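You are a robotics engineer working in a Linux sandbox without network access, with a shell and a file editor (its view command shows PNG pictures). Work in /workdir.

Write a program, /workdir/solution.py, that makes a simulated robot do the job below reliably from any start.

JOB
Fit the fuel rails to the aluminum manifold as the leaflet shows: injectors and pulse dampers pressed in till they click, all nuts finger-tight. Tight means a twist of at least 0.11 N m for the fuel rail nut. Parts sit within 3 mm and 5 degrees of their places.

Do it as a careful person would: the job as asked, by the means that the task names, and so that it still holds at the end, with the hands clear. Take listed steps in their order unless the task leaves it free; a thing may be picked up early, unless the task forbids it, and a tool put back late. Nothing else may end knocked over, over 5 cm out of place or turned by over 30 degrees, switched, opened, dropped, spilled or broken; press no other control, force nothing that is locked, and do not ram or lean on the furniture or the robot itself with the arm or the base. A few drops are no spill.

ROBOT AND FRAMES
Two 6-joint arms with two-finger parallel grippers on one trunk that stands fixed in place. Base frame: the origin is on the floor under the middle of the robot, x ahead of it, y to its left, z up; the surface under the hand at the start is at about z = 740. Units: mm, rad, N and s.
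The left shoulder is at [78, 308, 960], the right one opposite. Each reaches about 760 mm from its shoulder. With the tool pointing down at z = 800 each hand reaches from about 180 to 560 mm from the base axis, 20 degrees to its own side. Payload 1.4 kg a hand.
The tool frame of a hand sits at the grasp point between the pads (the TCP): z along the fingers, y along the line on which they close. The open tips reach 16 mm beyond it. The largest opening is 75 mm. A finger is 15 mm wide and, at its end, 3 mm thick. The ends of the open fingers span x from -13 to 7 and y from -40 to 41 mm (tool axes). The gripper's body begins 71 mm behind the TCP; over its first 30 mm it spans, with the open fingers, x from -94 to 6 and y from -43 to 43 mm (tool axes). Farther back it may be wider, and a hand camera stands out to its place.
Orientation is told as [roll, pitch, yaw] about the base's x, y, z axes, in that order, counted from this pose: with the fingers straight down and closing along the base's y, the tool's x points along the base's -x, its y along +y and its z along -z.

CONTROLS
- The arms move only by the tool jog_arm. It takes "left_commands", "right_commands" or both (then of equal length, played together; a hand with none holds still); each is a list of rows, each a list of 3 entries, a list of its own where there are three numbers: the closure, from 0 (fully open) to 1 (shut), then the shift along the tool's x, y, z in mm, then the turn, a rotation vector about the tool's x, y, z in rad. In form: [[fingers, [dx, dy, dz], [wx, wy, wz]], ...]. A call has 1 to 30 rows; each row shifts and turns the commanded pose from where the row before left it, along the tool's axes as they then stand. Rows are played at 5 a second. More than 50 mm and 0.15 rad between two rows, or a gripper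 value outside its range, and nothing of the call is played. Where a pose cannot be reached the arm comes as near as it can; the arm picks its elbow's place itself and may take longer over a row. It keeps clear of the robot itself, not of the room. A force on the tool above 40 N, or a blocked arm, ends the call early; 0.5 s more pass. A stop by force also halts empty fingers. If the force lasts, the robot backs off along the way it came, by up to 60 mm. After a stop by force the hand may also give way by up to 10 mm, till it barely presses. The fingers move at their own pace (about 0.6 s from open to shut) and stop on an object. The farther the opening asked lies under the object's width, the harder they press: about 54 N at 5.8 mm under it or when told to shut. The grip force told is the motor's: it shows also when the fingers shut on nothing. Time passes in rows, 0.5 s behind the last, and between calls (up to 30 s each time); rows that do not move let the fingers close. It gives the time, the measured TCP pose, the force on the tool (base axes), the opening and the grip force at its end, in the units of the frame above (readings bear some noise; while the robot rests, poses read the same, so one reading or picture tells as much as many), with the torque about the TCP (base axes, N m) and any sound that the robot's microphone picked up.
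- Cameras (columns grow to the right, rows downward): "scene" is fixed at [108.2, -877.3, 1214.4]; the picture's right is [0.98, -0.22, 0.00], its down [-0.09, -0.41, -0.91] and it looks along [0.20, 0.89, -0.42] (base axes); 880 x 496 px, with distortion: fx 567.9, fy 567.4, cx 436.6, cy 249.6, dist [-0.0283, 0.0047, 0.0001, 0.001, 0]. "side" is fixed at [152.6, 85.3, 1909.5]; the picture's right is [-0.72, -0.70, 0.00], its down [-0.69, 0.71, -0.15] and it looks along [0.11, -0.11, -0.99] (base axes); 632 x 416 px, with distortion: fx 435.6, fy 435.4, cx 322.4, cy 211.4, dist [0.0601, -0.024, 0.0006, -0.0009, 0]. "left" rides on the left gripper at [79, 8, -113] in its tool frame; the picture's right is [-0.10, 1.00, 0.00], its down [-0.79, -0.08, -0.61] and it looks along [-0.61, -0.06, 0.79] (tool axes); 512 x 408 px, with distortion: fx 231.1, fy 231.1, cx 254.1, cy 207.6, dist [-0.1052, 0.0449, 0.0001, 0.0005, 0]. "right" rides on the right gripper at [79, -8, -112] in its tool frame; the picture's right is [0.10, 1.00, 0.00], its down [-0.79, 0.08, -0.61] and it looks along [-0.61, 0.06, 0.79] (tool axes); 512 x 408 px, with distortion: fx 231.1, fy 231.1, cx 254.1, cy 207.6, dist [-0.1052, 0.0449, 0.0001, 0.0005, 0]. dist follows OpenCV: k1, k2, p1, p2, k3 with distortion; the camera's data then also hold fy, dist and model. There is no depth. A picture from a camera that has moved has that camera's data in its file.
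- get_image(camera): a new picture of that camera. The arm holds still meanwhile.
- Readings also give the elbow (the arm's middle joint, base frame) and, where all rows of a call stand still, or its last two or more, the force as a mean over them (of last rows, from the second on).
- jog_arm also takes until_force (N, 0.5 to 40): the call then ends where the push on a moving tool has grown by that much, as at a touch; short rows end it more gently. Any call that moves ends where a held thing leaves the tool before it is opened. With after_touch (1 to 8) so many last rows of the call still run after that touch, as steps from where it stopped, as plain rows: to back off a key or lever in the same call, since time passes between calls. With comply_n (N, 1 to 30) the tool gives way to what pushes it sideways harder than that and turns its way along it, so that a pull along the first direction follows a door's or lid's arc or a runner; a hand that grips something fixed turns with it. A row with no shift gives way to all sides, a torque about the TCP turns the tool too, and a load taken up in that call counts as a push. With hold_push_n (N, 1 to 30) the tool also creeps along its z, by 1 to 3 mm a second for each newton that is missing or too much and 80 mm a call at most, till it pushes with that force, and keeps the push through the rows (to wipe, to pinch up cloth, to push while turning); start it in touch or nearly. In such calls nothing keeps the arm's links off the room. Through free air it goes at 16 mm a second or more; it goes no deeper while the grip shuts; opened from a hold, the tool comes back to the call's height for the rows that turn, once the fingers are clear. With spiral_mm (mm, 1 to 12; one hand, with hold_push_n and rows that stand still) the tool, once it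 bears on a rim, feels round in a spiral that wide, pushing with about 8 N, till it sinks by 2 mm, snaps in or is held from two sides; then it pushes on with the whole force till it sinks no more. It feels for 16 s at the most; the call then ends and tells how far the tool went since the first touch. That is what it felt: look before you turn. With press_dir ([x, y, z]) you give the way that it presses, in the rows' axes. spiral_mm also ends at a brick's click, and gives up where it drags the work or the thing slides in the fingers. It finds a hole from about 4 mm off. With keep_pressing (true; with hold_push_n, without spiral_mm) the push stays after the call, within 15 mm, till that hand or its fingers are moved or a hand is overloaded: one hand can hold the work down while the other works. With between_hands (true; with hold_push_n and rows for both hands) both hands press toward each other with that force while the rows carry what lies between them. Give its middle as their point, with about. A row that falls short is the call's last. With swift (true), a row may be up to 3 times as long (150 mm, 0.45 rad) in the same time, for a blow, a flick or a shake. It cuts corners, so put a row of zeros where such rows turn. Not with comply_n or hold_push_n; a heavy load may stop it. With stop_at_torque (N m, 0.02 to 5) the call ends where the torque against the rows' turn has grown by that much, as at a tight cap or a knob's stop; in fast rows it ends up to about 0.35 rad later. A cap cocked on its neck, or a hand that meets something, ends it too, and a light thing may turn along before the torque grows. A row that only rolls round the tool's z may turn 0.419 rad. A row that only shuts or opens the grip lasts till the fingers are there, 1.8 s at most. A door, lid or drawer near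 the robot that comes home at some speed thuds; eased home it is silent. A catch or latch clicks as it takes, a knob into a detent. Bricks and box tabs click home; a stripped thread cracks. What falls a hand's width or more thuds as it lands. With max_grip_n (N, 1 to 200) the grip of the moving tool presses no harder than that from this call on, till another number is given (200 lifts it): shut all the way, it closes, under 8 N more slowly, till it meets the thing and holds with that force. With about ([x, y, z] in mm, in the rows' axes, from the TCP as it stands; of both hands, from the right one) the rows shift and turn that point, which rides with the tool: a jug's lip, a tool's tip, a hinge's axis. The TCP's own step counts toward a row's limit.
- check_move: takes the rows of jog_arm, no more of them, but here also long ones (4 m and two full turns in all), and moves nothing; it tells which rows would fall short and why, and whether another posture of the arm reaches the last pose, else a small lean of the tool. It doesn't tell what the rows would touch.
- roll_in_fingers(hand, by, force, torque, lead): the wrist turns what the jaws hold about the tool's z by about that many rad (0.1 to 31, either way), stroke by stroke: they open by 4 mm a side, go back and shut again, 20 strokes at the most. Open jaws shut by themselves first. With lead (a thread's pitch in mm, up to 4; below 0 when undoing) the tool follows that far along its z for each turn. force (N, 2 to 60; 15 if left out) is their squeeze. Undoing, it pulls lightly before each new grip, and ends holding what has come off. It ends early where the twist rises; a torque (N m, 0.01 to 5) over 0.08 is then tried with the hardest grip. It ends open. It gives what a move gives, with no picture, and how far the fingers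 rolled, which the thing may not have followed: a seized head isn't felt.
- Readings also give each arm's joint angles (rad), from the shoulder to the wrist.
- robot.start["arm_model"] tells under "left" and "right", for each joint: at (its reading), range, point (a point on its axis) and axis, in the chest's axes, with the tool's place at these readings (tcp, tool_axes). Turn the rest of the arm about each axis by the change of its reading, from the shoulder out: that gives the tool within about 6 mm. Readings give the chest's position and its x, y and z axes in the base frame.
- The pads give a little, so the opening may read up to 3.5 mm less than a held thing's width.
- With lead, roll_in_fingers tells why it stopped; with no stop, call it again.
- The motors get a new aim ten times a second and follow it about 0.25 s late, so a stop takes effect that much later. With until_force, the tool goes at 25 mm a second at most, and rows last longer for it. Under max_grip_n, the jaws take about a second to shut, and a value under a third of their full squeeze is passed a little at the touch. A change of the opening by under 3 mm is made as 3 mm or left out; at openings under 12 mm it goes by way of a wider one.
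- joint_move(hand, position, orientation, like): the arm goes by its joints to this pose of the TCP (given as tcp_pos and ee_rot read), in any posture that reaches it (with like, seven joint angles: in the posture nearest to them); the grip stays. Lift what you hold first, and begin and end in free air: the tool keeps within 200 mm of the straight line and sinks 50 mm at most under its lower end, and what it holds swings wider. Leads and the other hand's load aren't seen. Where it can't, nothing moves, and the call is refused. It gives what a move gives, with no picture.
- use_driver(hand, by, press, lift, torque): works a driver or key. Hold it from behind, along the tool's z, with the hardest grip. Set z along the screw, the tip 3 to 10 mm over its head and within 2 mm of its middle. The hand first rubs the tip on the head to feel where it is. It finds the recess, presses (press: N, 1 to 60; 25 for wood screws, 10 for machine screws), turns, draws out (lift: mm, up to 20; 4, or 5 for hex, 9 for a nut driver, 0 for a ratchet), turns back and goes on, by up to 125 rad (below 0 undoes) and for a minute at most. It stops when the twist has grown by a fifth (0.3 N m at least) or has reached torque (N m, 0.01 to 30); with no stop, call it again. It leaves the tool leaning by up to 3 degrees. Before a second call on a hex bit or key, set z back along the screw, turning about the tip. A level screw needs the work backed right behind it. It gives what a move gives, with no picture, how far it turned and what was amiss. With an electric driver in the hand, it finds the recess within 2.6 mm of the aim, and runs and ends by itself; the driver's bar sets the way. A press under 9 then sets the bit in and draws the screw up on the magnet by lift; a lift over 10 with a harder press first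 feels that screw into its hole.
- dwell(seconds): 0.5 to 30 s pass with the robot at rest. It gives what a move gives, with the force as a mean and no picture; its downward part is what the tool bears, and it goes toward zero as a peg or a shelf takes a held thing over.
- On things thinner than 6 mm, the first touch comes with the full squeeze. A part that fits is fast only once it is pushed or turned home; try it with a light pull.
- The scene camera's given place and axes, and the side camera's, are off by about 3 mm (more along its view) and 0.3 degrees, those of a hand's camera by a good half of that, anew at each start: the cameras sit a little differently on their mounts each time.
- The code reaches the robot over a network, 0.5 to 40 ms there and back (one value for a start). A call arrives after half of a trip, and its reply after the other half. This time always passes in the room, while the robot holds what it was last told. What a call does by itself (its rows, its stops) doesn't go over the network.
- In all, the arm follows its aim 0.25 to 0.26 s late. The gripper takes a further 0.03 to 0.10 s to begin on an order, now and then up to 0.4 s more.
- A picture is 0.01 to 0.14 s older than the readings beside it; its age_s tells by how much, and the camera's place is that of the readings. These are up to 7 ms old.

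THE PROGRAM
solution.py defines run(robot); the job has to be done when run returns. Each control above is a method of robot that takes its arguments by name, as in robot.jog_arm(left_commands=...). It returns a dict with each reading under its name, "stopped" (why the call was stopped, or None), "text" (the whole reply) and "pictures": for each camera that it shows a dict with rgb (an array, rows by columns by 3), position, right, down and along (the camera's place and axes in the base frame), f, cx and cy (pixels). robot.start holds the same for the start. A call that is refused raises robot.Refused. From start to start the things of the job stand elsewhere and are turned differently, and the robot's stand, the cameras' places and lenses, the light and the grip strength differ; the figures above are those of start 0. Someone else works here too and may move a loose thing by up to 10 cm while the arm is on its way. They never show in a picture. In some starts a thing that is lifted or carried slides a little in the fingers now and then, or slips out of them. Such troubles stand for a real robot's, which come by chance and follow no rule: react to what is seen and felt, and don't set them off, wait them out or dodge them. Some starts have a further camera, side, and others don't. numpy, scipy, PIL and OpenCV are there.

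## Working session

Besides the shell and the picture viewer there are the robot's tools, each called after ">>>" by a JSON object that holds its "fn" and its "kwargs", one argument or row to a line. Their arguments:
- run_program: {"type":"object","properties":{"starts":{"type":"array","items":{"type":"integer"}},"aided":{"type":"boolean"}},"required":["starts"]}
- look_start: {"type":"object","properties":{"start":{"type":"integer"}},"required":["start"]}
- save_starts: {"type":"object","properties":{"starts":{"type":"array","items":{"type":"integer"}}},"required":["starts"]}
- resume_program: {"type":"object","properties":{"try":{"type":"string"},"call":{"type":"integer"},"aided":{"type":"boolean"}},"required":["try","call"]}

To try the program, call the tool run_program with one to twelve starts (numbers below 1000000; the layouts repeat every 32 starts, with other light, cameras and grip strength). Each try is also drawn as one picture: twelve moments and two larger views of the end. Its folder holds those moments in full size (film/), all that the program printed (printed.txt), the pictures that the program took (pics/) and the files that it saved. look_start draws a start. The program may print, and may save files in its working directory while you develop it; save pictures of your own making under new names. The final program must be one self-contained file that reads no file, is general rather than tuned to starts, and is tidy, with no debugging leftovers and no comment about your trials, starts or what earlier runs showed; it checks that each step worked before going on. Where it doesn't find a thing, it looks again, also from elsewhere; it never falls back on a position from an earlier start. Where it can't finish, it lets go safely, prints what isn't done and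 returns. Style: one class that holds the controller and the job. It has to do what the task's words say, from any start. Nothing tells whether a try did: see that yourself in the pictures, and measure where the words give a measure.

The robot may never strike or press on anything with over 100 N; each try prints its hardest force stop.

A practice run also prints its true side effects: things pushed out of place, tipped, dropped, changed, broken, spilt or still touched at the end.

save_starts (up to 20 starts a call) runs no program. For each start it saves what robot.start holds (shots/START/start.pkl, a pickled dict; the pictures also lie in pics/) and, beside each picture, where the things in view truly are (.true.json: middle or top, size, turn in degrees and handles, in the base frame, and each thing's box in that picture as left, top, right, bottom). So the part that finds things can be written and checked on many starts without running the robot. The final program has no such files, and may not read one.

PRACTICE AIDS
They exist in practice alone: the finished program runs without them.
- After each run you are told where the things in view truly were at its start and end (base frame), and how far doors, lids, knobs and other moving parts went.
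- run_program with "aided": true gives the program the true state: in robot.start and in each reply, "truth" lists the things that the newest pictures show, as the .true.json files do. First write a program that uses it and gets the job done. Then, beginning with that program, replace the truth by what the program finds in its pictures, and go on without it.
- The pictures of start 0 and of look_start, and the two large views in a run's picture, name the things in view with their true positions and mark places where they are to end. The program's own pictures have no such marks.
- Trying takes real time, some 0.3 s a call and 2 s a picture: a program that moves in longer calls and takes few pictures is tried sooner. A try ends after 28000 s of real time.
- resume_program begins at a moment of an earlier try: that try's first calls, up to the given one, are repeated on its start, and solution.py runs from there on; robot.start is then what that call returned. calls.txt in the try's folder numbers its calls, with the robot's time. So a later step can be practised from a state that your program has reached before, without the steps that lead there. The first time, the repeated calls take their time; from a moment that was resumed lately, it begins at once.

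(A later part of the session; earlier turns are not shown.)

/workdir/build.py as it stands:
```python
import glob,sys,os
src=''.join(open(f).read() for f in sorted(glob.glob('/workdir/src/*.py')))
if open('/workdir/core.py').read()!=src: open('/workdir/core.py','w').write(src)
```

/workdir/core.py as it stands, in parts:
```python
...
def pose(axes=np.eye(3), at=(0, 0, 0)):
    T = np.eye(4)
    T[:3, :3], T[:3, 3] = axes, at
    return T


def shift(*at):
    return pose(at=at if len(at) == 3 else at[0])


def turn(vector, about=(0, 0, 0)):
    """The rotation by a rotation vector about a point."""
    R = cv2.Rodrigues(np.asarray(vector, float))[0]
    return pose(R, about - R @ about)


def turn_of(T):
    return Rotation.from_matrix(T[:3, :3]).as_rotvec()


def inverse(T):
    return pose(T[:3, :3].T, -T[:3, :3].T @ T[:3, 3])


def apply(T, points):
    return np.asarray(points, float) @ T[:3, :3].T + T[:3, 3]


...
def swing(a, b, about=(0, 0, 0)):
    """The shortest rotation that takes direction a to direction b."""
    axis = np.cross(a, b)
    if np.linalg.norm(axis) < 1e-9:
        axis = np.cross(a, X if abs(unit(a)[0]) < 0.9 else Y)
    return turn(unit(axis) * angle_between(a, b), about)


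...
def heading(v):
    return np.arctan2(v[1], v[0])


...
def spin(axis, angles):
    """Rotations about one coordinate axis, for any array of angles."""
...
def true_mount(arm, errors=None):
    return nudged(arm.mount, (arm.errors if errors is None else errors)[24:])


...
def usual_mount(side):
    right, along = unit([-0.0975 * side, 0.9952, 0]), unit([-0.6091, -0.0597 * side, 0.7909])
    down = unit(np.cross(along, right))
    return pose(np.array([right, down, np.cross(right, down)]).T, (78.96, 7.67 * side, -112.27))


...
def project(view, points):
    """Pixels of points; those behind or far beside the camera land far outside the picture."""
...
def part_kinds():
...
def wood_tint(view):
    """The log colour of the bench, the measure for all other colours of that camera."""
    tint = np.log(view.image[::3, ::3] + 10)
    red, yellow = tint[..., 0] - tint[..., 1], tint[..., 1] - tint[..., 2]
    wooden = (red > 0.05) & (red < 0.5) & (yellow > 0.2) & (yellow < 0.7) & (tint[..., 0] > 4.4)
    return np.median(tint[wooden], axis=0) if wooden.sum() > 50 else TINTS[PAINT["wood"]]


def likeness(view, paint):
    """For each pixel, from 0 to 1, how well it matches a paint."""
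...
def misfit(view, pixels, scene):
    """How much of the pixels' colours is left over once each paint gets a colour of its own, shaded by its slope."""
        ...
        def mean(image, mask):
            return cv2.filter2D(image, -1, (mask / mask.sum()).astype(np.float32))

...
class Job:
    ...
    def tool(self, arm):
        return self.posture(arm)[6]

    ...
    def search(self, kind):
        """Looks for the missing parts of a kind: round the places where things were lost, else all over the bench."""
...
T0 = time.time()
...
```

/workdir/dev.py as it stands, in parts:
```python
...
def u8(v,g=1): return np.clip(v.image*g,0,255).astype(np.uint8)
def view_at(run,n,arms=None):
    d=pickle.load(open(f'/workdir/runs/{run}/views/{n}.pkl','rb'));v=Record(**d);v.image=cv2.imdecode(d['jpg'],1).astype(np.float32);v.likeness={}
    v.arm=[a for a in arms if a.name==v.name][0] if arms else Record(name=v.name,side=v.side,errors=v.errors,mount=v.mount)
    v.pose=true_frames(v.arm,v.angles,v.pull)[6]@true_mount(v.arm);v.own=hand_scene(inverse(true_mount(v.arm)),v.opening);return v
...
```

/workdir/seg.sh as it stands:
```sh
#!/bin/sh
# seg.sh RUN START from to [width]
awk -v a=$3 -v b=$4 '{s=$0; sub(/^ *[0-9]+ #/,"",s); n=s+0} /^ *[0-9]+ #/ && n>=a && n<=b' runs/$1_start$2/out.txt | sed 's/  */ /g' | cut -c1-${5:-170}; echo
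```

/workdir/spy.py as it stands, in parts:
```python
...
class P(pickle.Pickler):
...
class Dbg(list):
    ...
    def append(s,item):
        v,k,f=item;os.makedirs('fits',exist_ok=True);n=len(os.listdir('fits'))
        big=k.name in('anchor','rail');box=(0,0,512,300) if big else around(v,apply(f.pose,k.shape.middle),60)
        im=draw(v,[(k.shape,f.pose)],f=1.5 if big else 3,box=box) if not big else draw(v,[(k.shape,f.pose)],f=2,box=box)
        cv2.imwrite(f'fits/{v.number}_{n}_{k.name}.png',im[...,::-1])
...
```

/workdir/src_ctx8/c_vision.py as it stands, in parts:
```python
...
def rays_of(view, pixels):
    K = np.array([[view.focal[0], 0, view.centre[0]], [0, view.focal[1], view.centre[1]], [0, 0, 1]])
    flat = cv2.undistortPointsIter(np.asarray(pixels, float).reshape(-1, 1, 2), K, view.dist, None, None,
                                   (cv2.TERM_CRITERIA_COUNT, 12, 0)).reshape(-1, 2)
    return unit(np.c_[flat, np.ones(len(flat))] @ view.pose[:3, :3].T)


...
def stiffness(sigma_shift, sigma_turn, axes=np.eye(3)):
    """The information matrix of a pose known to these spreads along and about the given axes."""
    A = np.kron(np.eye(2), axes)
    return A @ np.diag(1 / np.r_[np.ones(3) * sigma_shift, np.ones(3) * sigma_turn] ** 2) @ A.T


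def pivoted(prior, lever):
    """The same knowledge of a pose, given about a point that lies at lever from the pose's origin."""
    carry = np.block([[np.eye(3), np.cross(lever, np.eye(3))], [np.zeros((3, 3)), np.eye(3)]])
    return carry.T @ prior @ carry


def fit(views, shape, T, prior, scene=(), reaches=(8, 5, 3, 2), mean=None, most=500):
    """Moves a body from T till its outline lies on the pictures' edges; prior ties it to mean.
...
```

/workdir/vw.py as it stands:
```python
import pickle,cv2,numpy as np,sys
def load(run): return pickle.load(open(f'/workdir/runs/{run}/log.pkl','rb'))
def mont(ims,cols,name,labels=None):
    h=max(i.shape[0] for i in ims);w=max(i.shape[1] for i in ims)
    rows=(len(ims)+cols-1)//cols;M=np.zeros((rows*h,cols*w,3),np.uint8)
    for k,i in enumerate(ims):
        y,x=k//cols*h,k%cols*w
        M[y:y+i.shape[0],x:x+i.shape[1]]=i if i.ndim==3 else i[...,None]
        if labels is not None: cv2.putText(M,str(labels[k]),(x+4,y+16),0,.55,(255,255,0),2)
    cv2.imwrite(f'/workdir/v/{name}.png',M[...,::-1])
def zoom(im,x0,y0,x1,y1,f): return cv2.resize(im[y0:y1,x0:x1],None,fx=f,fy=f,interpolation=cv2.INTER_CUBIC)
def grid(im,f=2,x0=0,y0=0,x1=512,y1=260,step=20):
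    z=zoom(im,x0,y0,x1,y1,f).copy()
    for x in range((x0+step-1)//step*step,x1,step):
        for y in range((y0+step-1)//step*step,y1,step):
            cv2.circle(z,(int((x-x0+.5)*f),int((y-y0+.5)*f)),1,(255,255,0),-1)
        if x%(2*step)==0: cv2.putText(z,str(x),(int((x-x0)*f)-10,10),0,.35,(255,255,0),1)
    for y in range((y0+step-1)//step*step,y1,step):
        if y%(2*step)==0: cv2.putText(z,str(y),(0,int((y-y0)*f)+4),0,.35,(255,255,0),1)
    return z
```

View /workdir/v/a.png

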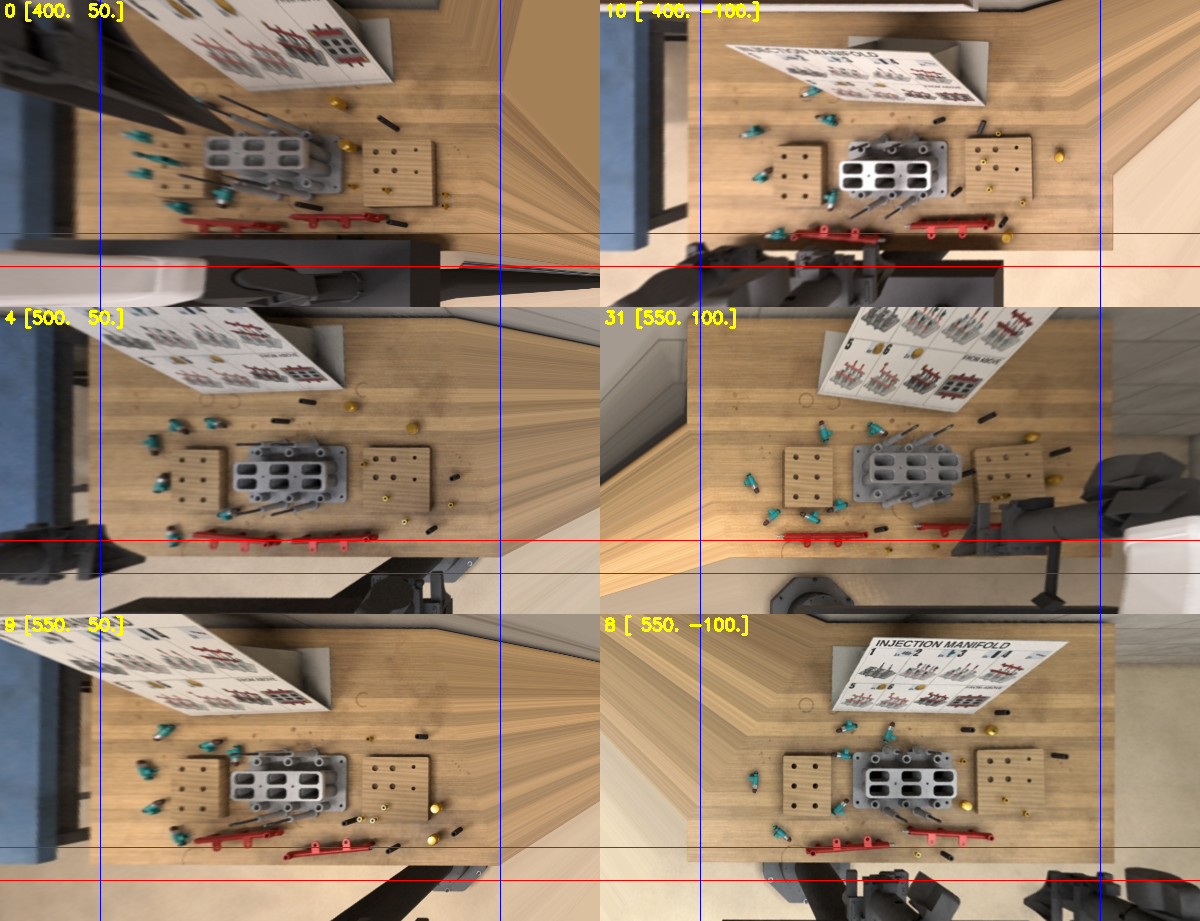

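```bash
cd /workdir; sed -i 's|if name!=.get_image. and t: core.log|t=re.sub(r"( / )?stops so far: \\d+( / )?","",t)\n            if name!="get_image" and t: core.log|' spy.py; sed -i 's/| sed /| grep -v "None >> stops so far: [0-9]*$" | sed /' seg.sh
cat > pk.py <<'E'
import sys,re,glob,numpy as np
np.set_printoptions(precision=1,suppress=True)
for f in sorted(glob.glob(f'runs/{sys.argv[1]}_start*/out.txt')):
    out=[];last=None
    for l in open(f):
        if ' peck ' in l: last=l
        m=re.search(r' IN (\w+) (\d+) \[(.*)\]',l)
        if m:
            v=np.array(m[3].split(),float);sz=last.split()[4]
            out.append(f'{m[1][0]}{m[2]}'+(f'({sz[1:]} {v[0]:.1f},{v[1]:.1f},{v[2]:.1f})' if m[1][0] in sys.argv[2] else ''))
        if "doesn't go into" in l: out.append(f'X{last.split()[3]}({last.split()[4][1:]})')
    print(f.split('start')[1].split('/')[0],' '.join(out))
E
python3 pk.py 035 nd; ./seg.sh 035 0 370 470 | grep -v "settle\|pull" | cut -c1-120
```

```text
0 i3 i1 i1 i1 i2 s1 s1 r1 X14(0.29) X14(0.3) X14(0.31) X14(0.27) n12(0.26 3.8,-1.3,-3.0) n3(0.87 -1.3,0.3,-1.5)
10 i1 i1 i1 i1 i1 i2 s1 s1 r1 n1(0.86 -1.1,1.6,-1.3) n1(0.85 0.3,-0.7,-3.4) d1(0.51 0.6,-0.1,-6.6)
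12 i1 i2 i1 i1 i1 i1 s1 s1 r1 n1(0.86 -0.3,0.2,-1.6) n1(0.86 -0.2,-0.9,-1.1) d1(0.52 0.6,-0.5,-5.0)
14 i1 i1 i1 i1 i1 i1 s1 s1 r1 n1(0.28 0.5,-3.0,-2.2)
19 i1 i2 i1 i1 i1 i1 s1 s1 r1 n2(0.44 -1.1,-0.4,-2.8) n2(0.44 3.2,-3.0,-1.6) d1(0.54 -1.4,-1.4,-6.7)
2 i1 i1 i1 i1 i1 i1 s1 s2 X8(0.77) r3 n1(0.86 -1.1,0.7,-1.6) n1(0.73 -0.6,-0.6,-2.0) d1(0.52 0.5,-0.5,-4.7)
22 i1 i1 i1 i1 i2 i1 s1 s1 r2 n1(0.85 -0.8,-0.4,-1.2) X14(0.93) X14(0.93) n3(0.93 0.4,-0.2,-0.1) d1(0.49 0.7,-1.0,-4.4)
27 i2 i1 i1 i1 i1 s1 s1 r1 n1(0.32 -2.6,0.4,-3.1) X14(0.31) n12(0.31 -1.5,-0.6,2.2) X8(0.95) d2(0.95 -1.8,-0.4,-6.0)
31 i1 i1 i1 i1
4 i2 i1 i1 i1 i1 i1 s1 s1 r1 n1(0.09 2.7,-2.5,-1.4) X14(0.28) n9(0.28 3.6,-1.1,-2.9) d1(0.5 1.5,0.4,-6.0)
5 i1 i1 i1 i1 i1 i1 s1 s1 r2 n1(0.28 -0.7,0.4,-1.4) n3(0.17 -2.5,0.8,-2.0) d1(0.96 0.8,0.2,-5.0)
9 i1 i1 i1 i1 i1 i1 s2 s1 r6 n1(0.04 0.5,0.1,-1.5) n2(0.06 -0.7,-0.6,-2.1) d1(0.52 -0.7,-0.6,-5.9)
 694 #372 peck 1 -0.29 [-0.6 -0. 0. ] [ 1.16 -2.09 0.83] [-0.1 -1.8 4.1]
 710 #380 peck 2 -0.29 [-1.48 1.05 0. ] [ 0.15 -0.92 0.37] [-2.8 4.4 0.8]
 725 #387 peck 3 -0.29 [-2.13 1.35 0. ] [ 0.35 -1.12 -0.06] [ 0.5 -1.3 4.1]
 741 #395 peck 4 -0.29 [-2.67 1.63 0. ] [-2.62 1.65 1.46] [-0.7 1.1 2.9]
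 757 #403 peck 5 -0.29 [-2.39 1.3 0. ] [0.47 0.46 0.38] [-5.4 6.9 0.5]
 773 #411 peck 6 -0.29 [-2.66 1.23 0. ] [-1.27 0.13 0.24] [-5.8 7.4 0.1]
 789 #419 peck 7 -0.29 [-3.85 1.01 0. ] [-1.98 -0.73 0.98] [ 6.2 -5.6 0.5]
 802 #425 peck 8 -0.29 [0.09 1.27 0. ] [ 2.31 -0.92 -0.01] [ 1.9 -2.1 4.7]
 816 #431 peck 9 -0.29 [-1.99 1.77 0. ] [-0.16 -0.07 0.25] [-0.7 1.7 3.6]
 830 #437 peck 10 -0.29 [-4.21 1.62 0. ] [-1.59 0.12 0.18] [-1.5 1.2 3.2]
 844 #443 peck 11 -0.29 [-0.1 1.63 0. ] [ 3.2 0.29 -0.32] [ 1.5 -0.5 3.4]
 857 #449 peck 12 -0.29 [-4.83 1.42 0. ] [-2.28 -0.77 0.08] [ 0.1 -0.7 4. ]
 873 #457 peck 13 -0.29 [-0.49 1.68 0. ] [ 0.97 -0.89 0.18] [-0.1 0.2 1.9]
 889 #465 peck 14 -0.29 [-0.26 1.96 0. ] [0.51 0.64 1.35] [ 5. -8.2 -0.1]
 896 #469 MISHAP deliver the part doesn't go into its place
 897 #470 PLAN 3.0 l@seat[489 6] t0 l45 w11.8
 897 #470 RANGE [385. 120.]
```

```bash
cd /workdir; cat mm.py; for s in 0 22 27 4; do echo S$s; grep -E "PLAN nut|confirm nut|shut 1[0-4]|grasp |anchor|RANGE|IN nut|go into" runs/035_start$s/out.txt | awk '/PLAN nut/{p=1} p' | grep -B7 -E "go into|IN nut 1[0-9]|IN nut 9" | grep -v "^--" | sed 's/  */ /g' | cut -c1-120 | head -24; done
```

```text
import sys,glob,os
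from dev import *
# mm.py RUN start:call[:k] ... -> v/a.png montage of fits
ims=[];L=[];cols=5;size=300
for a in sys.argv[2:]:
    if '=' in a: exec(a);continue
    s,n,*k=a.split(':')
    for p in sorted(glob.glob(f'runs/{sys.argv[1]}_start{s}/fits/{n}_*{k[0] if k else ""}*')):
        im=cv2.imread(p)[...,::-1];f=size/im.shape[0];ims.append(cv2.resize(im,None,fx=f,fy=f,interpolation=cv2.INTER_AREA));L.append(s+':'+p.split('/')[-1][:-4])
mont(ims,min(cols,len(ims)),'a',L)
S0
 655 #352 PLAN nut [6.43 6.75 6.77 6.69] l@[ 318 -242] t0 l45 w14.2 | l@seat[489 6] t0 l45 w14.2
 671 #356 confirm nut 0.68 0.69 [ 0.07 1.23 -0.22]
 679 #363 shut 13.6 14.2 18 [-2.25 1.1 -0.45]
 680 #365 grasp 0 0.57 35 [ 1.28 -0.05 0.6 ] [ 0.17 -0.83 -0.16]
 680 #365 RANGE [385. 120.]
 690 #368 anchor 0.72 213 [-0.6 -0.53 0.12 -0.14 0.17 0.23]
 690 #368 grasp 3 0.56 36 [ 0.13 -0.11 -0.33] [-0.07 0.58 0.18]
 896 #469 MISHAP deliver the part doesn't go into its place
 897 #470 RANGE [385. 120.]
 900 #472 anchor 0.75 206 [-0.88 -1.63 0.4 -0.18 0.18 0.2 ]
 900 #472 grasp 7 0.24 38 [-0.9 0.07 -0.06] [ 0.04 0.57 -0.11]
1109 #577 MISHAP deliver the part doesn't go into its place
1110 #578 RANGE [385. 120.]
1113 #580 anchor 0.76 211 [-0.49 -1.42 0.35 -0.24 0.14 0.1 ]
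1113 #580 grasp 7 0.22 39 [ 0.68 -0.01 0.41] [ 0.02 0.96 -0.01]
1315 #679 MISHAP deliver the part doesn't go into its place
1328 #688 PLAN nut [6.75 6.77 6.83 9.72] r@[ 281 -393] t0 l45 w14.2 | r@seat[489 6] t0 l45 w14.2
1343 #692 confirm nut 0.48 0.5 [ 0.04 1.79 -0.06]
1347 #695 shut 12.1 14.2 18 [-0.04 -0.58 0.25]
1348 #697 grasp 7 0.28 36 [-1.27 -0.01 -0.57] [ 0.01 -0.85 -0.01]
1348 #697 RANGE [455. 120.]
1353 #699 anchor 0.66 449 [ 0.26 -0.61 0.58 -0.01 -0.01 -0. ]
1353 #699 grasp 7 0.25 32 [ 0.71 -0.1 0.27] [ 0.18 0.22 -0.08]
1575 #811 MISHAP deliver the part doesn't go into its place
S22
1160 #574 PLAN nut [9.15] l@[191 61] t0 l12 w14.2 | l@seat[310 144] t0 l12 w14.2
1167 #577 confirm nut 0.59 0.6 [ 2.62 0.26 -0.08]
1176 #584 shut 11.9 14.2 18 [-4.96 -3.63 -2.92]
1178 #586 grasp 7 0.46 46 [-1.27 0.11 -0.03] [-0.24 -3.23 0.06]
1178 #586 RANGE [420. 180.]
1182 #588 anchor 0.83 593 [-0.33 -0.84 0.13 -0.09 -0.11 -0.04]
1182 #588 grasp 7 0.41 47 [-0.34 -0.13 0.63] [ 0.25 -2.62 -0.09]
1381 #713 MISHAP deliver the part doesn't go into its place
1382 #714 RANGE [420. 180.]
1385 #716 anchor 0.82 589 [-0.03 -0.56 0.19 -0.06 -0.2 -0.06]
1385 #716 grasp 7 0.4 47 [ 0.02 0.04 -0.23] [-0.05 0.42 0.05]
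1565 #829 MISHAP deliver the part doesn't go into its place
S27
1089 #524 PLAN nut [ 7.15 13.77 10.1 ] r@[ 592 -398] t0 l45 w14.2 | r@seat[539 37] t0 l45 w14.2
1101 #527 confirm nut 0.69 0.71 [ 0.05 1.65 -0.18]
1110 #534 shut 14.6 14.2 18 [ 1.43 -1.89 1.28]
1111 #536 grasp 0 0.62 38 [ 0.56 0.03 -0.42] [-0.02 0.32 -0.01]
1111 #536 RANGE [425. 60.]
1120 #539 anchor 0.82 197 [-0.24 0.5 -0.84 0.02 0.1 0.21]
1120 #539 grasp 0 0.64 42 [-0.55 -0.14 0.45] [0.1 2.19 0.02]
1314 #650 MISHAP deliver the part doesn't go into its place
1315 #651 RANGE [425. 60.]
1318 #653 anchor 0.79 217 [ 0.2 -0.27 -1.11 -0.07 0.11 0.23]
1318 #653 grasp 7 0.45 41 [0.6 0.31 0.49] [-0.35 0.25 0.13]
1480 #745 IN nut 12 [-1.47 -0.57 2.2 ]
1898 #935 anchor 0.78 232 [ 1.78 -1. 0.13 -0.09 0.11 -0.45]
1918 #949 anchor 0.79 153 [ 1.62 -2.1 1.56 -0.11 0.03 -0.23]
1944 #963 grasp 0 0.86 39 [-0.59 -0.14 0.27] [ 0.04 -0.96 -0.16]
1954 #966 grasp 0 0.92 40 [ 0.25 0.04 -0.22] [-0.03 -0.26 0.08]
1984 #982 grasp 0 0.74 61 [-0.65 -0.19 0.92] [-0.03 -0.04 -0.29]
1993 #985 anchor 0.83 651 [ 1.33 -0.92 -0.22 0.1 -0.13 -0.71]
1993 #985 grasp 7 0.43 61 [ 0.5 0.18 -1.13] [0.13 0.6 0.39]
2083 #1039 MISHAP deliver the part doesn't go into its place
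S4
1148 #598 PLAN nut [ 7.02 10.87] l@[ 532 -159] t0 l45 w14.2 | l@seat[574 103] t0 l45 w14.2
1152 #600 confirm nut 0.58 0.6 [-0.27 -0.02 -0.26]
1161 #607 shut 11.9 14.2 18 [0.05 0.97 1.58]
1163 #609 grasp 7 0.4 33 [-1.31 0.04 -1.03] [-0.01 -1.76 0.02]
1163 #609 RANGE [400. 120.]
1169 #611 anchor 0.5 186 [-4.19 3.65 0.31 0.04 0.21 0.06]
1169 #611 grasp 7 0.34 35 [ 0.17 -0.08 0.33] [ 0.06 0.68 -0. ]
1385 #719 MISHAP deliver the part doesn't go into its place
1386 #720 RANGE [400. 120.]
1390 #722 anchor 0.53 160 [-4.01 2.62 0.51 0.06 0.27 -0.08]
1390 #722 grasp 7 0.44 33 [-0.74 0.15 -0.13] [-0.27 0.07 0.11]
1525 #789 IN nut 9 [ 3.59 -1.14 -2.87]
```

```bash
cd /workdir; cat > t17.py <<'E'
from spy import *
# t17.py RUN start:call ... close-ups of the fingers' region
ims=[];L=[];R=34;f=4;cols=4
for a in sys.argv[2:]:
    if '=' in a: exec(a);continue
    s,n=a.split(':');v=view_at(f'{sys.argv[1]}_start{s}',int(n));c=project(v,apply(v.pose@inverse(usual_mount(v.side if hasattr(v,'side') else 1)),(0,0,14)))
    ims.append(zoom(u8(v),int(c[0]-R),int(c[1]-R),int(c[0]+R),int(c[1]+R),f));L.append(a)
mont(ims,cols,'a',L)
E
grep -n "def zoom" -A4 dev.py vw.py | head; grep -n "def view_at" -A8 dev.py; python3 t17.py 035 0:365 0:368 0:472 0:580 0:692 0:697 0:699 22:577 22:586 22:588 27:539 4:611
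```

```text
vw.py:11:def zoom(im,x0,y0,x1,y1,f): return cv2.resize(im[y0:y1,x0:x1],None,fx=f,fy=f,interpolation=cv2.INTER_CUBIC)
vw.py-12-def grid(im,f=2,x0=0,y0=0,x1=512,y1=260,step=20):
vw.py-13-    z=zoom(im,x0,y0,x1,y1,f).copy()
vw.py-14-    for x in range((x0+step-1)//step*step,x1,step):
vw.py-15-        for y in range((y0+step-1)//step*step,y1,step):
61:def view_at(run,n,arms=None):
62-    d=pickle.load(open(f'/workdir/runs/{run}/views/{n}.pkl','rb'));v=Record(**d);v.image=cv2.imdecode(d['jpg'],1).astype(np.float32);v.likeness={}
63-    v.arm=[a for a in arms if a.name==v.name][0] if arms else Record(name=v.name,side=v.side,errors=v.errors,mount=v.mount)
64-    v.pose=true_frames(v.arm,v.angles,v.pull)[6]@true_mount(v.arm);v.own=hand_scene(inverse(true_mount(v.arm)),v.opening);return v
65-def numbers(run): return sorted(int(f[:-4]) for f in os.listdir(f'/workdir/runs/{run}/views'))
```

View /workdir/v/a.png

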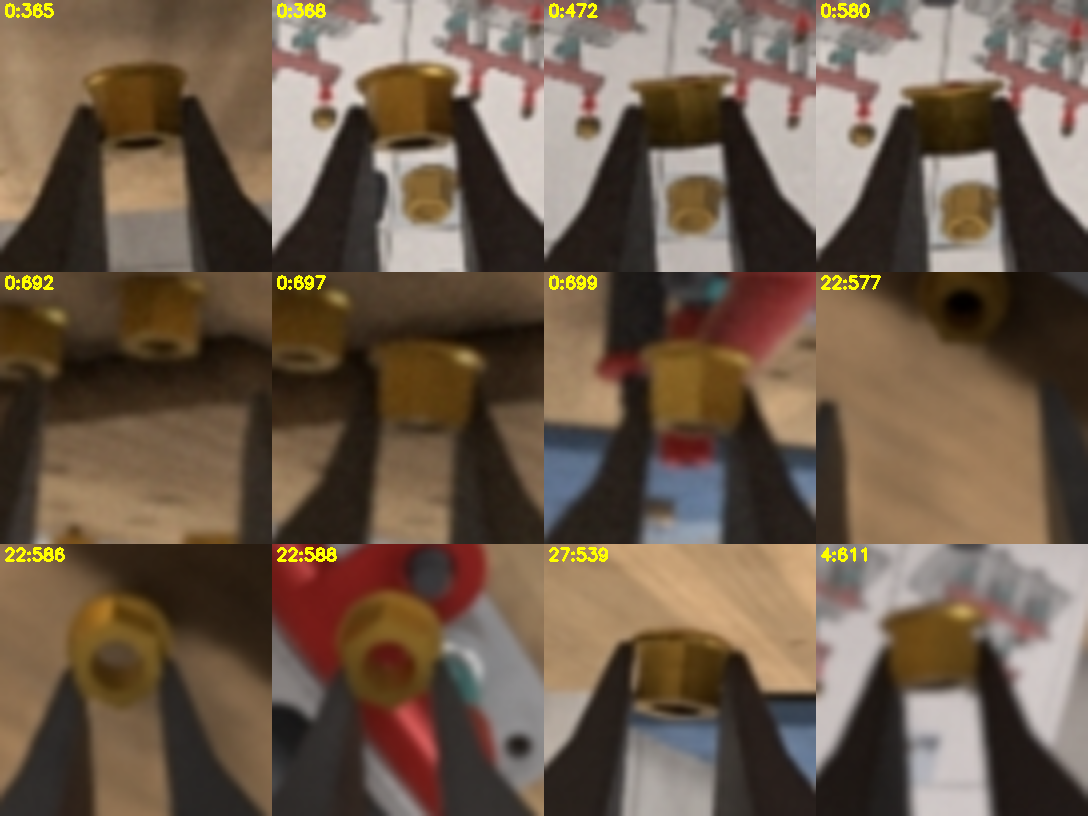

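```bash
cd /workdir; sed -n 77,127p src/c_vision.py; cat > t18.py <<'E'
from spy import *
import glob,multiprocessing as mp
K=part_kinds()['nut']
def cases(run):
    for f in sorted(glob.glob(f'runs/{run}_start*/out.txt')):
        s=f.split('/')[1];on=False;cur=None
        for l in open(f):
            if 'PLAN ' in l and re.search('PLAN [a-z]',l): on='PLAN nut' in l
            m=re.search(r'#(\d+)    grasp (\d) ([\d.]+)',l)
            if m and on: cur=[s,int(m[1]),float(m[3]),''];yield cur
            if cur and on:
                m=re.search(r' IN nut (\d+)',l)
                if m: cur[3]='ok'+m[1]
                if 'go into' in l: cur[3]='FAIL'
def work(c):
    v=view_at(c[0],c[1]);v.wood=wood_tint(v);tool=v.pose@inverse(true_mount(v.arm));mid=apply(tool,(0,0,7))
    px=project(v,mid);m=likeness(v,'brass')>.5;yy,xx=np.nonzero(m);k=np.hypot(xx-px[0],yy-px[1])<15
    if k.sum()<30: return None
    for _ in range(3): px=np.array([xx[k].mean(),yy[k].mean()]);k=np.hypot(xx-px[0],yy-px[1])<14
    ray=rays_of(v,px[None])[0];mid=v.pose[:3,3]+ray*((mid-v.pose[:3,3])@ray)
    y=tool[:3,1];T0=shift(mid)@spin(2,heading(y)-np.pi/2)@shift(0,0,-5.2)
    win=np.stack(np.meshgrid(np.arange(-18,19),np.arange(-18,19)),-1).reshape(-1,2)+px.round()
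    out=[]
    for tilt in np.radians(np.arange(-32,33,8)):
      for yaw in (0,) if v.opening<12.6 else (-.3,.3,.52):
        T=turn(tilt*y,mid)@T0@spin(2,yaw);pr=pivoted(stiffness([2.5,.7,2.5],[.03,.05,.03],tool[:3,:3]),mid-T[:3,3])
        f=fit([v],K.shape,T,pr,(),(4,3,2,2),most=300)
        t=np.degrees(turn_of(swing(Z,f.pose[:3,2]))@y)
        out.append((t,f.score,misfit(v,win,[(K.shape,f.pose)]),f.pose))
    return out,round(v.opening,1),ray[2]
if __name__=='__main__':
    C=list(cases('035'))
    with mp.Pool(2) as P: R=P.map(work,C)
    pickle.dump((C,R),open('tilt.pkl','wb'))
    for c,r in zip(C,R):
        if r:
            o=r[0];a=max(o,key=lambda x:x[1]);b=min(o,key=lambda x:x[2]);d=min(o,key=lambda x:x[2]-.6*x[1])
            print(c[0][9:],c[1],c[2],r[1],f'el{-r[2]:.2f} score:{a[0]:.0f}({a[1]:.2f}) misfit:{b[0]:.0f} both:{d[0]:.0f}',c[3])
E
python3 t18.py
```

```text
def outline(view, shape, T, scene=(), most=700):
    """The visible points of a body where its paint meets another, with the colour step expected there."""
    eye = view.pose[:3, 3]
    facing = np.einsum("nkj,nj->nk", shape.normals, apply(inverse(T), eye) - shape.points) > 0
    rows = np.flatnonzero(facing[:, 0] != facing[:, 1])
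    rows = rows[inside(view, project(view, apply(T, shape.points[rows])))]
    rows = rows[np.linspace(0, len(rows) - 1, min(len(rows), 3 * most)).astype(int)]
    points = apply(T, shape.points[rows])
    distance = np.linalg.norm(points - eye, axis=1)
    across = np.cross(shape.tangents[rows] @ T[:3, :3].T, unit(points - eye))
    front = distance - 6 / np.maximum(np.linalg.norm(across, axis=1), 0.3)
    outward = unit(across)
    outward *= np.sign((outward * (shape.normals[rows].sum(1) @ T[:3, :3].T)).sum(1))[:, None]
    step = outward * (0.9 * distance / view.focal[0])[:, None]
    depth, paint, owner, _ = cast(eye, unit(np.vstack([points - step, points + step]) - eye),
                                  [(shape, T), *scene, *in_sight(view)])
    n = len(rows)
    pixels = project(view, points)
    span = np.linalg.norm(project(view, points + 0.1 * shape.tangents[rows] @ T[:3, :3].T) - pixels, axis=1) * 10
    keep = ((owner[:n] == 0) & (paint[:n] == shape.paints[rows]) & (depth[:n] > front)
            & (depth[n:] > front) & (np.abs(TINTS[paint[n:]] - TINTS[paint[:n]]).max(1) > 0.25))
    keep = np.flatnonzero(keep)
    keep = keep[np.linspace(0, len(keep) - 1, min(len(keep), most)).astype(int)]
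    expected = TINTS[paint[n:][keep]] - TINTS[paint[:n][keep]]
    filters = expected @ TINT_METRIC
    filters /= (filters * expected).sum(1, keepdims=True)
    return Record(rows=rows[keep], points=shape.points[rows[keep]], outward=outward[keep] @ T[:3, :3],
                  filters=filters, weights=np.minimum(shape.lengths[rows] * span / 2.5, 1.0)[keep])


def find_edges(view, edge, T, reach):
    """For each outline point the nearest strong colour step across it: its offset in pixels and its strength."""
    points = apply(T, edge.points)
    pixels = project(view, points)
    normal = unit(project(view, points + 0.1 * edge.outward @ T[:3, :3].T) - pixels)
    pitch = 0.5 if reach <= 6 else 1.0
    along = np.arange(-reach - 1.5, reach + 1.51, pitch)
    profile = sample(view.image, pixels[:, None] + normal[:, None] * along[:, None]) + 10
    level = (profile / profile.mean(1, keepdims=True) * edge.filters[:, None]).sum(2)
    width = int(2 / pitch)
    rise = level[:, width:] - level[:, :-width]
    offsets = (along[width:] + along[:-width]) / 2
    left, mid, right = rise[:, :-2], rise[:, 1:-1], rise[:, 2:]
    merit = np.where((mid >= left) & (mid > right), np.minimum(mid, 0.7), 0)
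    merit = merit * np.exp(-0.5 * (offsets[1:-1] / (0.75 * reach)) ** 2)
    rows, best = np.arange(len(merit)), merit.argmax(1)
    a, b, c = left[rows, best], mid[rows, best], right[rows, best]
    offset = offsets[1:-1][best] + pitch * np.clip((c - a) / np.maximum(2 * (2 * b - a - c), 1e-6), -0.5, 0.5)
    strength = np.clip((b - 0.1) / 0.25, 0, 1) * (merit[rows, best] > 0)
    return Record(normal=normal, target=pixels + normal * offset[:, None], offset=offset, strength=strength)

0 365 0.57 13.6 el0.26 score:7(0.57) misfit:1 both:7 
0 368 0.56 13.3 el0.24 score:7(0.58) misfit:1 both:7 FAIL
0 472 0.24 11.8 el0.26 score:17(0.66) misfit:17 both:17 FAIL
0 580 0.22 11.8 el0.26 score:16(0.67) misfit:16 both:16 FAIL
0 697 0.28 12.1 el0.25 score:8(0.42) misfit:0 both:0 
0 699 0.25 11.8 el0.24 score:16(0.38) misfit:-8 both:16 FAIL
0 814 0.25 11.8 el0.25 score:16(0.32) misfit:24 both:24 ok12
0 1065 0.51 14.9 el0.84 score:-8(0.59) misfit:-0 both:-8 
0 1069 0.45 14.9 el0.86 score:-9(0.60) misfit:16 both:-9 ok3
10 364 0.55 13.4 el0.85 score:-16(0.57) misfit:-0 both:-8 
10 367 0.51 13.4 el0.86 score:-16(0.62) misfit:-0 both:-9 ok1
10 510 0.47 14.8 el0.85 score:-8(0.59) misfit:8 both:8 
10 512 0.4 14.8 el0.85 score:-16(0.64) misfit:16 both:-16 ok1
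12 381 0.51 13.7 el0.85 score:-15(0.57) misfit:16 both:16 
12 384 0.45 13.7 el0.85 score:-16(0.59) misfit:16 both:16 ok1
12 558 0.53 12.2 el0.85 score:16(0.53) misfit:-8 both:-8 
12 560 0.38 12.2 el0.86 score:-32(0.34) misfit:-8 both:-8 ok1
14 514 0.45 14.5 el0.23 score:8(0.52) misfit:8 both:8 
14 516 0.56 14.5 el0.23 score:8(0.61) misfit:8 both:8 ok1
19 354 0.47 11.8 el0.44 score:24(0.62) misfit:16 both:16 
19 357 0.5 11.8 el0.46 score:32(0.57) misfit:8 both:8 ok2
19 511 0.52 13.7 el0.44 score:32(0.58) misfit:-1 both:8 
19 514 0.48 13.7 el0.39 score:-8(0.56) misfit:-1 both:-1 ok2
2 425 0.54 13.8 el0.85 score:-9(0.61) misfit:-1 both:-9 
2 428 0.46 13.8 el0.86 score:-16(0.62) misfit:8 both:-16 ok1
2 559 0.5 14.7 el0.71 score:8(0.57) misfit:-8 both:-8 
2 561 0.28 14.7 el0.72 score:-32(0.40) misfit:-8 both:-8 ok1
22 392 0.51 14.9 el0.85 score:-8(0.63) misfit:-0 both:-0 
22 394 0.37 14.9 el0.85 score:-15(0.59) misfit:-0 both:-8 ok1
22 586 0.46 11.9 el0.94 score:-32(0.50) misfit:16 both:16 
22 588 0.41 11.9 el0.93 score:-9(0.32) misfit:-9 both:-9 FAIL
22 716 0.4 11.9 el0.90 score:-16(0.37) misfit:8 both:-8 FAIL
22 832 0.38 11.9 el0.90 score:-15(0.37) misfit:-9 both:-9 ok3
27 379 0.56 13.8 el0.25 score:8(0.62) misfit:0 both:0 
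27 382 0.5 13.8 el0.26 score:8(0.59) misfit:-0 both:8 ok1
27 536 0.62 14.6 el0.24 score:8(0.49) misfit:1 both:1 
27 539 0.64 14.6 el0.24 score:31(0.51) misfit:0 both:0 FAIL
27 653 0.45 14.6 el0.28 score:-16(0.52) misfit:-24 both:-24 ok12
4 376 0.71 11.9 el0.04 score:0(0.64) misfit:0 both:0 
4 378 0.51 11.9 el0.02 score:0(0.67) misfit:0 both:0 
4 393 0.57 11.9 el0.06 score:0(0.78) misfit:8 both:0 ok1
4 609 0.4 11.9 el0.27 score:8(0.44) misfit:8 both:8 
4 611 0.34 11.9 el0.24 score:8(0.62) misfit:24 both:8 FAIL
4 722 0.44 11.9 el0.25 score:8(0.58) misfit:0 both:0 ok9
5 420 0.48 14.6 el0.23 score:8(0.40) misfit:8 both:8 
5 422 0.44 14.6 el0.27 score:16(0.40) misfit:-0 both:-0 
5 476 0.52 12.1 el0.25 score:8(0.63) misfit:0 both:8 
5 479 0.52 12.1 el0.26 score:8(0.64) misfit:1 both:1 ok1
5 609 0.43 14.6 el0.17 score:8(0.54) misfit:8 both:8 
5 611 0.54 14.6 el0.16 score:8(0.58) misfit:8 both:8 ok3
9 462 0.59 12.0 el0.02 score:0(0.69) misfit:16 both:0 
9 465 0.63 12.0 el0.03 score:1(0.69) misfit:16 both:1 ok1
9 802 0.79 13.7 el0.04 score:0(0.85) misfit:0 both:0 
9 804 0.71 13.7 el0.03 score:0(0.83) misfit:0 both:0 ok2
```

```bash
cd /workdir; ls runs/035_start0 | head -30; ls runs/035_start0/pics | head -8; ls runs/035_start0/pics | wc -l; tail -3 runs/035_start0/calls.txt | cut -c1-200; du -sh runs; df -h . | tail -1
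```

```text
calls.txt
film
film.png
fits
out.txt
pics
printed.txt
solution.py
state104.pkl
state272.pkl
state323.pkl
state349.pkl
views
000_left.json
000_left.png
000_right.json
000_right.png
000_scene.json
000_scene.png
000_side.json
000_side.png
224
1119 2230.6 s jog_arm
1120 2237.1 s jog_arm
1121 2238.3 s jog_arm
4.7G	runs
/dev/vda        252G  6.5G   75G   8% /
```

```bash
cd /workdir; ./seg.sh 035 10 374 400 130; ./seg.sh 035 10 598 630 130; ./seg.sh 035 12 500 535 130;  ./seg.sh 035 12 568 592 130
```

```text
 740 #376 STROKES right [480. 180. -6.]
 749 #379 TRUE fuel rail nut [310.0, -145.0, 854.0] [849.0, 860.0] -138.0 0
 749 #379 anchor 0.84 480 [ 0.26 0.78 0.31 0.03 -0.01 -0.02]
 749 #379 seated nut [0.32 0.96 0.88] [-0.03 -0.02 -2.47 0. -0. 0. ]
 750 #380 settle 1 [-0.75 -0.74 -0.78]
 752 #381 MISHAP tighten the fingers didn't meet the nut as they should
 754 #383 STROKES right [480. 180. -24.]
 757 #385 TRUE fuel rail nut [310.0, -145.0, 854.0] [849.0, 860.0] -138.0 0
 757 #385 anchor 0.86 354 [-0.08 0.22 0.79 0.02 0.04 -0.16]
 757 #385 seated nut [0.25 0.93 0.73] [-0.04 -0.08 -3.68 0. 0.01 0. ]
 760 #387 settle 2 [ 0.8 -0.65 0.7 ]
 761 #388 MISHAP tighten the fingers didn't meet the nut as they should
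 764 #390 STROKES right [480. 180. -42.]
 766 #392 TRUE fuel rail nut [310.0, -145.0, 854.0] [849.0, 860.0] -138.0 0
 766 #392 anchor 0.82 293 [-1.01 -0.48 0.5 -0.07 0. 0.08]
 766 #392 seated nut [0.31 0.94 0.88] [-0.09 -0.04 -2.08 0.01 0. -0. ]
 770 #395 settle 3 [ 0.62 -0.29 1.22]
 782 #398 stroke 0 5.9 [ -1.59 -2.44 -24.49] [15.2 15. ] 0.06

1294 #601 stroke 8 4.2 [-0.04 0.44 0.45] [12.2 12.2] 0.05
1302 #605 TRUE fuel rail nut [310.0, -55.0, 848.0] [843.0, 854.0] -54.0 0
1302 #605 anchor 0.77 509 [ 0.15 0.69 0.4 -0.01 -0.18 -0.05]
1302 #605 seated nut [0.5 0.86 0.99] [ 0.2 -0.24 -4.78 0. 0. 0. ]
1312 #608 stroke 9 3.2 [ 0.54 -0.64 -0.07] [12.2 12.2] 0.04
1330 #614 stroke 10 2.6 [ 0.24 -0.87 0.18] [12.2 12.3] 0.28
1340 #619 jog_arm stopped in row 18 (left hand): the held thing left the tool; the commanded pose is now the measured one >> stopp
1346 #620 MISHAP tighten stopped in row 18 (left hand): the held thing left the tool; the commanded pose is now the measured one
1348 #622 STROKES right [495. 180. -24.]
1361 #626 TRUE fuel rail nut [310.0, -54.0, 847.0] [842.0, 853.0] -56.0 0
1361 #626 anchor 0.81 187 [-0.99 0.36 0.15 -0.07 -0.26 -0.27]
1361 #626 seated nut [0.37 0.77 0.52] [ 0.22 0.17 -8.32 -0. -0. -0. ]
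1364 #628 settle 2 [ 1.07 -0.48 0.13]

 998 #503 stroke 11 0.0 [-1.44 -1.64 -1.36] [12.2 12.2 12.2 13.3] 0.33
1002 #506 TRUE fuel rail nut [360.0, -45.0, 847.0] [842.0, 853.0] 56.0 0
1002 #506 anchor 0.8 419 [-1.51 -0.17 -0.08 -0.04 0.38 -0.04]
1002 #506 seated nut [0.63 0.8 0.82] [ 0.03 -0.12 -8.12 0. -0.01 -0. ]
1010 #511 jog_arm stopped in row 5 (right hand): the held thing left the tool; the commanded pose is now the measured one >> stopp
1012 #512 MISHAP tighten stopped in row 5 (right hand): the held thing left the tool; the commanded pose is now the measured one
1015 #514 STROKES left [400. 180. -6.]
1024 #517 TRUE fuel rail nut [360.0, -45.0, 847.0] [842.0, 853.0] 56.0 0
1024 #517 anchor 0.73 372 [-1.5 -1.24 -0.41 0.07 -0.12 -0.21]
1024 #517 seated nut [0.6 0.8 1. ] [-0.3 -0.15 -7.21 0.01 -0.01 -0. ]
1025 #518 settle 1 [0.81 0.7 0.1 ]
1030 #521 stroke 0 0.8 [ 0.85 1.44 -26.36] [13.3 12.5 13.7] 0.29
1037 #526 settle 3 [0.99 1.89 0.62]
1039 #527 MISHAP tighten the fingers didn't meet the nut as they should
1041 #529 STROKES right [490. 180. -24.]
1054 #533 TRUE fuel rail nut [360.0, -45.0, 847.0] [842.0, 853.0] 56.0 0
1054 #533 anchor 0.81 350 [-0.61 0.43 0.84 0.03 0.02 -0.02]
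1054 #533 seated nut [0.29 0.81 0.46] [ 0.08 0.03 -8.54 0.01 -0.01 -0. ]
1056 #535 settle 2 [ 0.32 0.59 -0.46]

1110 #570 STROKES left [410. 180. -6.]
1120 #573 TRUE fuel rail nut [360.0, 45.0, 855.0] [849.0, 860.0] -158.0 0
1120 #573 anchor 0.79 565 [-0.18 -0.63 -0.19 0.04 -0.21 0.07]
1120 #573 seated nut [0.41 0.98 0.99] [ 0.01 -0.28 -0.71 0.01 0.01 -0. ]
1123 #576 settle 3 [1.55 1.51 1.07]
1125 #577 MISHAP tighten the fingers didn't meet the nut as they should
1127 #579 STROKES right [500. 180. -6.]
1139 #583 TRUE fuel rail nut [360.0, 45.0, 855.0] [849.0, 860.0] -158.0 0
1139 #583 anchor 0.88 215 [-0.68 0.15 0.54 -0.01 0.11 0. ]
1139 #583 seated nut [0.42 0.96 1. ] [ 0.21 0.26 -2.75 -0.01 0.01 0. ]
1142 #585 settle 2 [-1.14 0.72 0.29]
1143 #586 MISHAP tighten the fingers didn't meet the nut as they should
1145 #588 STROKES left [410. 180. -24.]
1156 #591 TRUE fuel rail nut [360.0, 45.0, 855.0] [849.0, 860.0] -158.0 0
1156 #591 anchor 0.74 466 [-0.02 0.58 -0.32 0.04 -0.17 0.12]
1156 #591 seated nut [0.46 1. 1. ] [ 0.19 -0.06 0.95 -0. 0.01 -0. ]
```

```bash
cd /workdir; ./seg.sh 035 22 364 378 200; ./seg.sh 035 27 355 366 200; ./seg.sh 035 22 880 896 150; ./seg.sh 035 4 368 408 150
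```

```text
 700 #365 PLAN nut [5.88 6.21] r@[ 335 -175] t0 l0 w14.2 | r@seat[311 54] t0 l0 w14.2
 714 #369 confirm nut 0.63 0.63 [-0.57 -0.76 0.07]
 717 #371 settle 2 [ 0.14 -0.97 1.24]
 720 #374 settle 2 [1.85 0.86 1.07]
 720 #375 jog_arm stopped in row 1 (right hand): the force on the tool passed its limit at 40 N (the readings are from after the stop); the commanded pose is now the measured one >> stops so far: 1, t
 721 #376 joint_move None >> stops so far: 1, the hardest at 40 N
 722 #376 MISHAP fetch stopped in row 1 (right hand): the force on the tool passed its limit at 40 N (the readings are from after the stop); the commanded pose is now the measured one
 722 #377 jog_arm None >> stops so far: 1, the hardest at 40 N
 723 #378 jog_arm None >> stops so far: 1, the hardest at 40 N

 702 #357 TRUE fuel rail [528.0, 2.0, 832.0] [809.0, 854.0] 90.0 3
 702 #357 anchor 0.76 385 [-0.34 -0.35 -0.51 -0.06 -0.07 -0.13]
 702 #357 seated rail [0.87 0.96 1. ] [ 0.09 -0.07 -0.98 0.17 -1.51 0.2 ]
 702 #357 DONE rail
 702 #357 CHECKPOINT 357 rail
 702 #357 PLAN nut [ 6.75 6.75 13.77 6.73] r@[ 384 -270] t0 l45 w14.2 | r@seat[539 -53] t0 l45 w14.2
 710 #359 confirm nut 0.65 0.65 [-1.11 -0.51 -0.17]
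 712 #361 settle 2 [-0.89 1.06 -1.04]
 714 #363 jog_arm stopped in row 2 (right hand): the force on the tool passed its limit at 40 N (the readings are from after the stop); the commanded pose is now the measured one >> stops so far: 1, t
 715 #364 joint_move None >> stops so far: 1, the hardest at 40 N
 716 #364 MISHAP fetch stopped in row 2 (right hand): the force on the tool passed its limit at 40 N (the readings are from after the stop); the commanded pose is now the measured one
 716 #365 jog_arm None >> stops so far: 1, the hardest at 40 N
 717 #366 jog_arm None >> stops so far: 1, the hardest at 40 N

1654 #880 jog_arm None >> stops so far: 1, the hardest at 40 N
1655 #881 jog_arm None >> stops so far: 1, the hardest at 40 N
1656 #881 settle 3 [-7.53 1.52 -3.34]
1656 #882 jog_arm None >> stops so far: 1, the hardest at 40 N
1658 #883 jog_arm None >> stops so far: 1, the hardest at 40 N
1664 #884 jog_arm None >> stops so far: 1, the hardest at 40 N
1665 #884 stroke 1 7.4 [-9.12 -0.19 -8.13] [12.2 12.2] 0.05
1665 #885 jog_arm None >> stops so far: 1, the hardest at 40 N
1666 #886 jog_arm None >> stops so far: 1, the hardest at 40 N
1673 #887 jog_arm None >> stops so far: 1, the hardest at 40 N
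1674 #888 jog_arm None >> stops so far: 1, the hardest at 40 N
1675 #889 jog_arm None >> stops so far: 1, the hardest at 40 N
1676 #890 jog_arm None >> stops so far: 1, the hardest at 40 N
1677 #890 settle 3 [-9.08 2.29 -9.34]
1677 #891 jog_arm None >> stops so far: 1, the hardest at 40 N
1679 #891 MISHAP tighten the fingers didn't meet the nut as they should
1679 #892 jog_arm stopped in row 1 (left hand): the force on the tool passed its limit at 50 N (the readings are from after the stop); the commanded p
1684 #893 joint_move None >> stops so far: 2, the hardest at 50 N
1685 #893 MISHAP back_off stopped in row 1 (left hand): the force on the tool passed its limit at 50 N (the readings are from after the stop); the com
1685 #893 STROKES left [420. 180. -42.]
1685 #894 jog_arm None >> stops so far: 2, the hardest at 50 N
1687 #895 TRUE fuel rail nut [310.0, 146.0, 853.0] [847.0, 858.0] -31.0 0
1687 #895 anchor 0.69 324 [-0.64 0.68 -0.21 -0.02 0.17 -0.22]
1687 #895 seated nut [0.33 0.84 0.98] [ 0.04 0.04 -2.92 0. -0.01 0. ]
1687 #896 jog_arm None >> stops so far: 2, the hardest at 50 N

 702 #370 settle 3 [-0.27 0.34 -0.04]
 706 #373 settle 2 [ 1.26 1.66 -0.09]
 708 #374 shut 11.9 15.7 18 [-0.57 -1.89 0.69]
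 709 #376 grasp 0 0.71 25 [1.16 0.07 0.48] [-0.04 -1.01 -0.05]
 709 #376 PLAN 3.3 l@seat[590 4] t0 l58 w11.9
 709 #376 RANGE [355. 60.]
 714 #378 anchor 0.46 116 [ 0.01 0.53 -0.24 0.07 -0.08 0.04]
 714 #378 grasp 7 0.51 24 [ 0.16 0. -0.14] [ 0.01 0.74 -0.01]
 717 #381 settle 3 [2.08 1.15 2.73]
 718 #382 peck 1 -0.07 [-0.6 -0. 0. ] [ 2.24 -0.24 0.01] [ 0.4 -0.2 3. ]
 721 #384 jog_arm stopped in row 6 (left hand): the arm was blocked; the commanded pose is now the measured one >> stops so far: 1 / stopped in row 6 
 724 #385 MISHAP deliver stopped in row 6 (left hand): the arm was blocked; the commanded pose is now the measured one
 725 #386 PLAN 3.3 l@seat[590 4] t0 l57 w11.9
 725 #386 RANGE [355. 60.]
 729 #388 anchor 0.07 216 [ 3.59 -0.89 0.52 -0.03 -0.02 1.11]
 729 #388 MISHAP deliver the place for the part isn't where it was
 735 #391 manifold [np.float64(0.775650619314027)] [479.61 63.3 740. ] 0.013252181617765807
 735 #391 PLAN 3.5 l@seat[570 19] t0 l57 w11.9
 735 #391 RANGE [355. 60.]
 740 #393 anchor 0.47 128 [ 2.05 -2.05 0.63 0.16 -0.07 -0.04]
 740 #393 grasp 0 0.57 21 [-3.47 0.03 -1.34] [-0.23 -0.09 0.27]
 743 #396 settle 3 [-1.01 -0.12 -0.1 ]
 744 #397 peck 1 -0.09 [-0.6 0. 0. ] [ 3.32 -0.95 0.37] [ 0.4 -0.6 2.1]
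 749 #400 pull 3.899380700650113
 749 #400 IN nut 1 [ 2.66 -2.51 -1.42]
 751 #402 jog_arm None >> left hand out of reach, approached as far as the arm can: row 1 (row 1: the arm can't take that pose from this posture; shor
 754 #403 MISHAP deliver out of reach
 754 #403 STROKES left [390. 120. -42.]
 762 #406 TRUE fuel rail nut [570.0, 17.0, 855.0] [849.0, 860.0] -82.0 0
 762 #406 anchor 0.51 276 [ 4.86 -6.34 2.14 0.1 0.03 -0.18]
 762 #406 MISHAP tighten the place for the part has moved
 763 #407 MISHAP back_off out of reach
 763 #407 STROKES right [420. 60. -42.]
```

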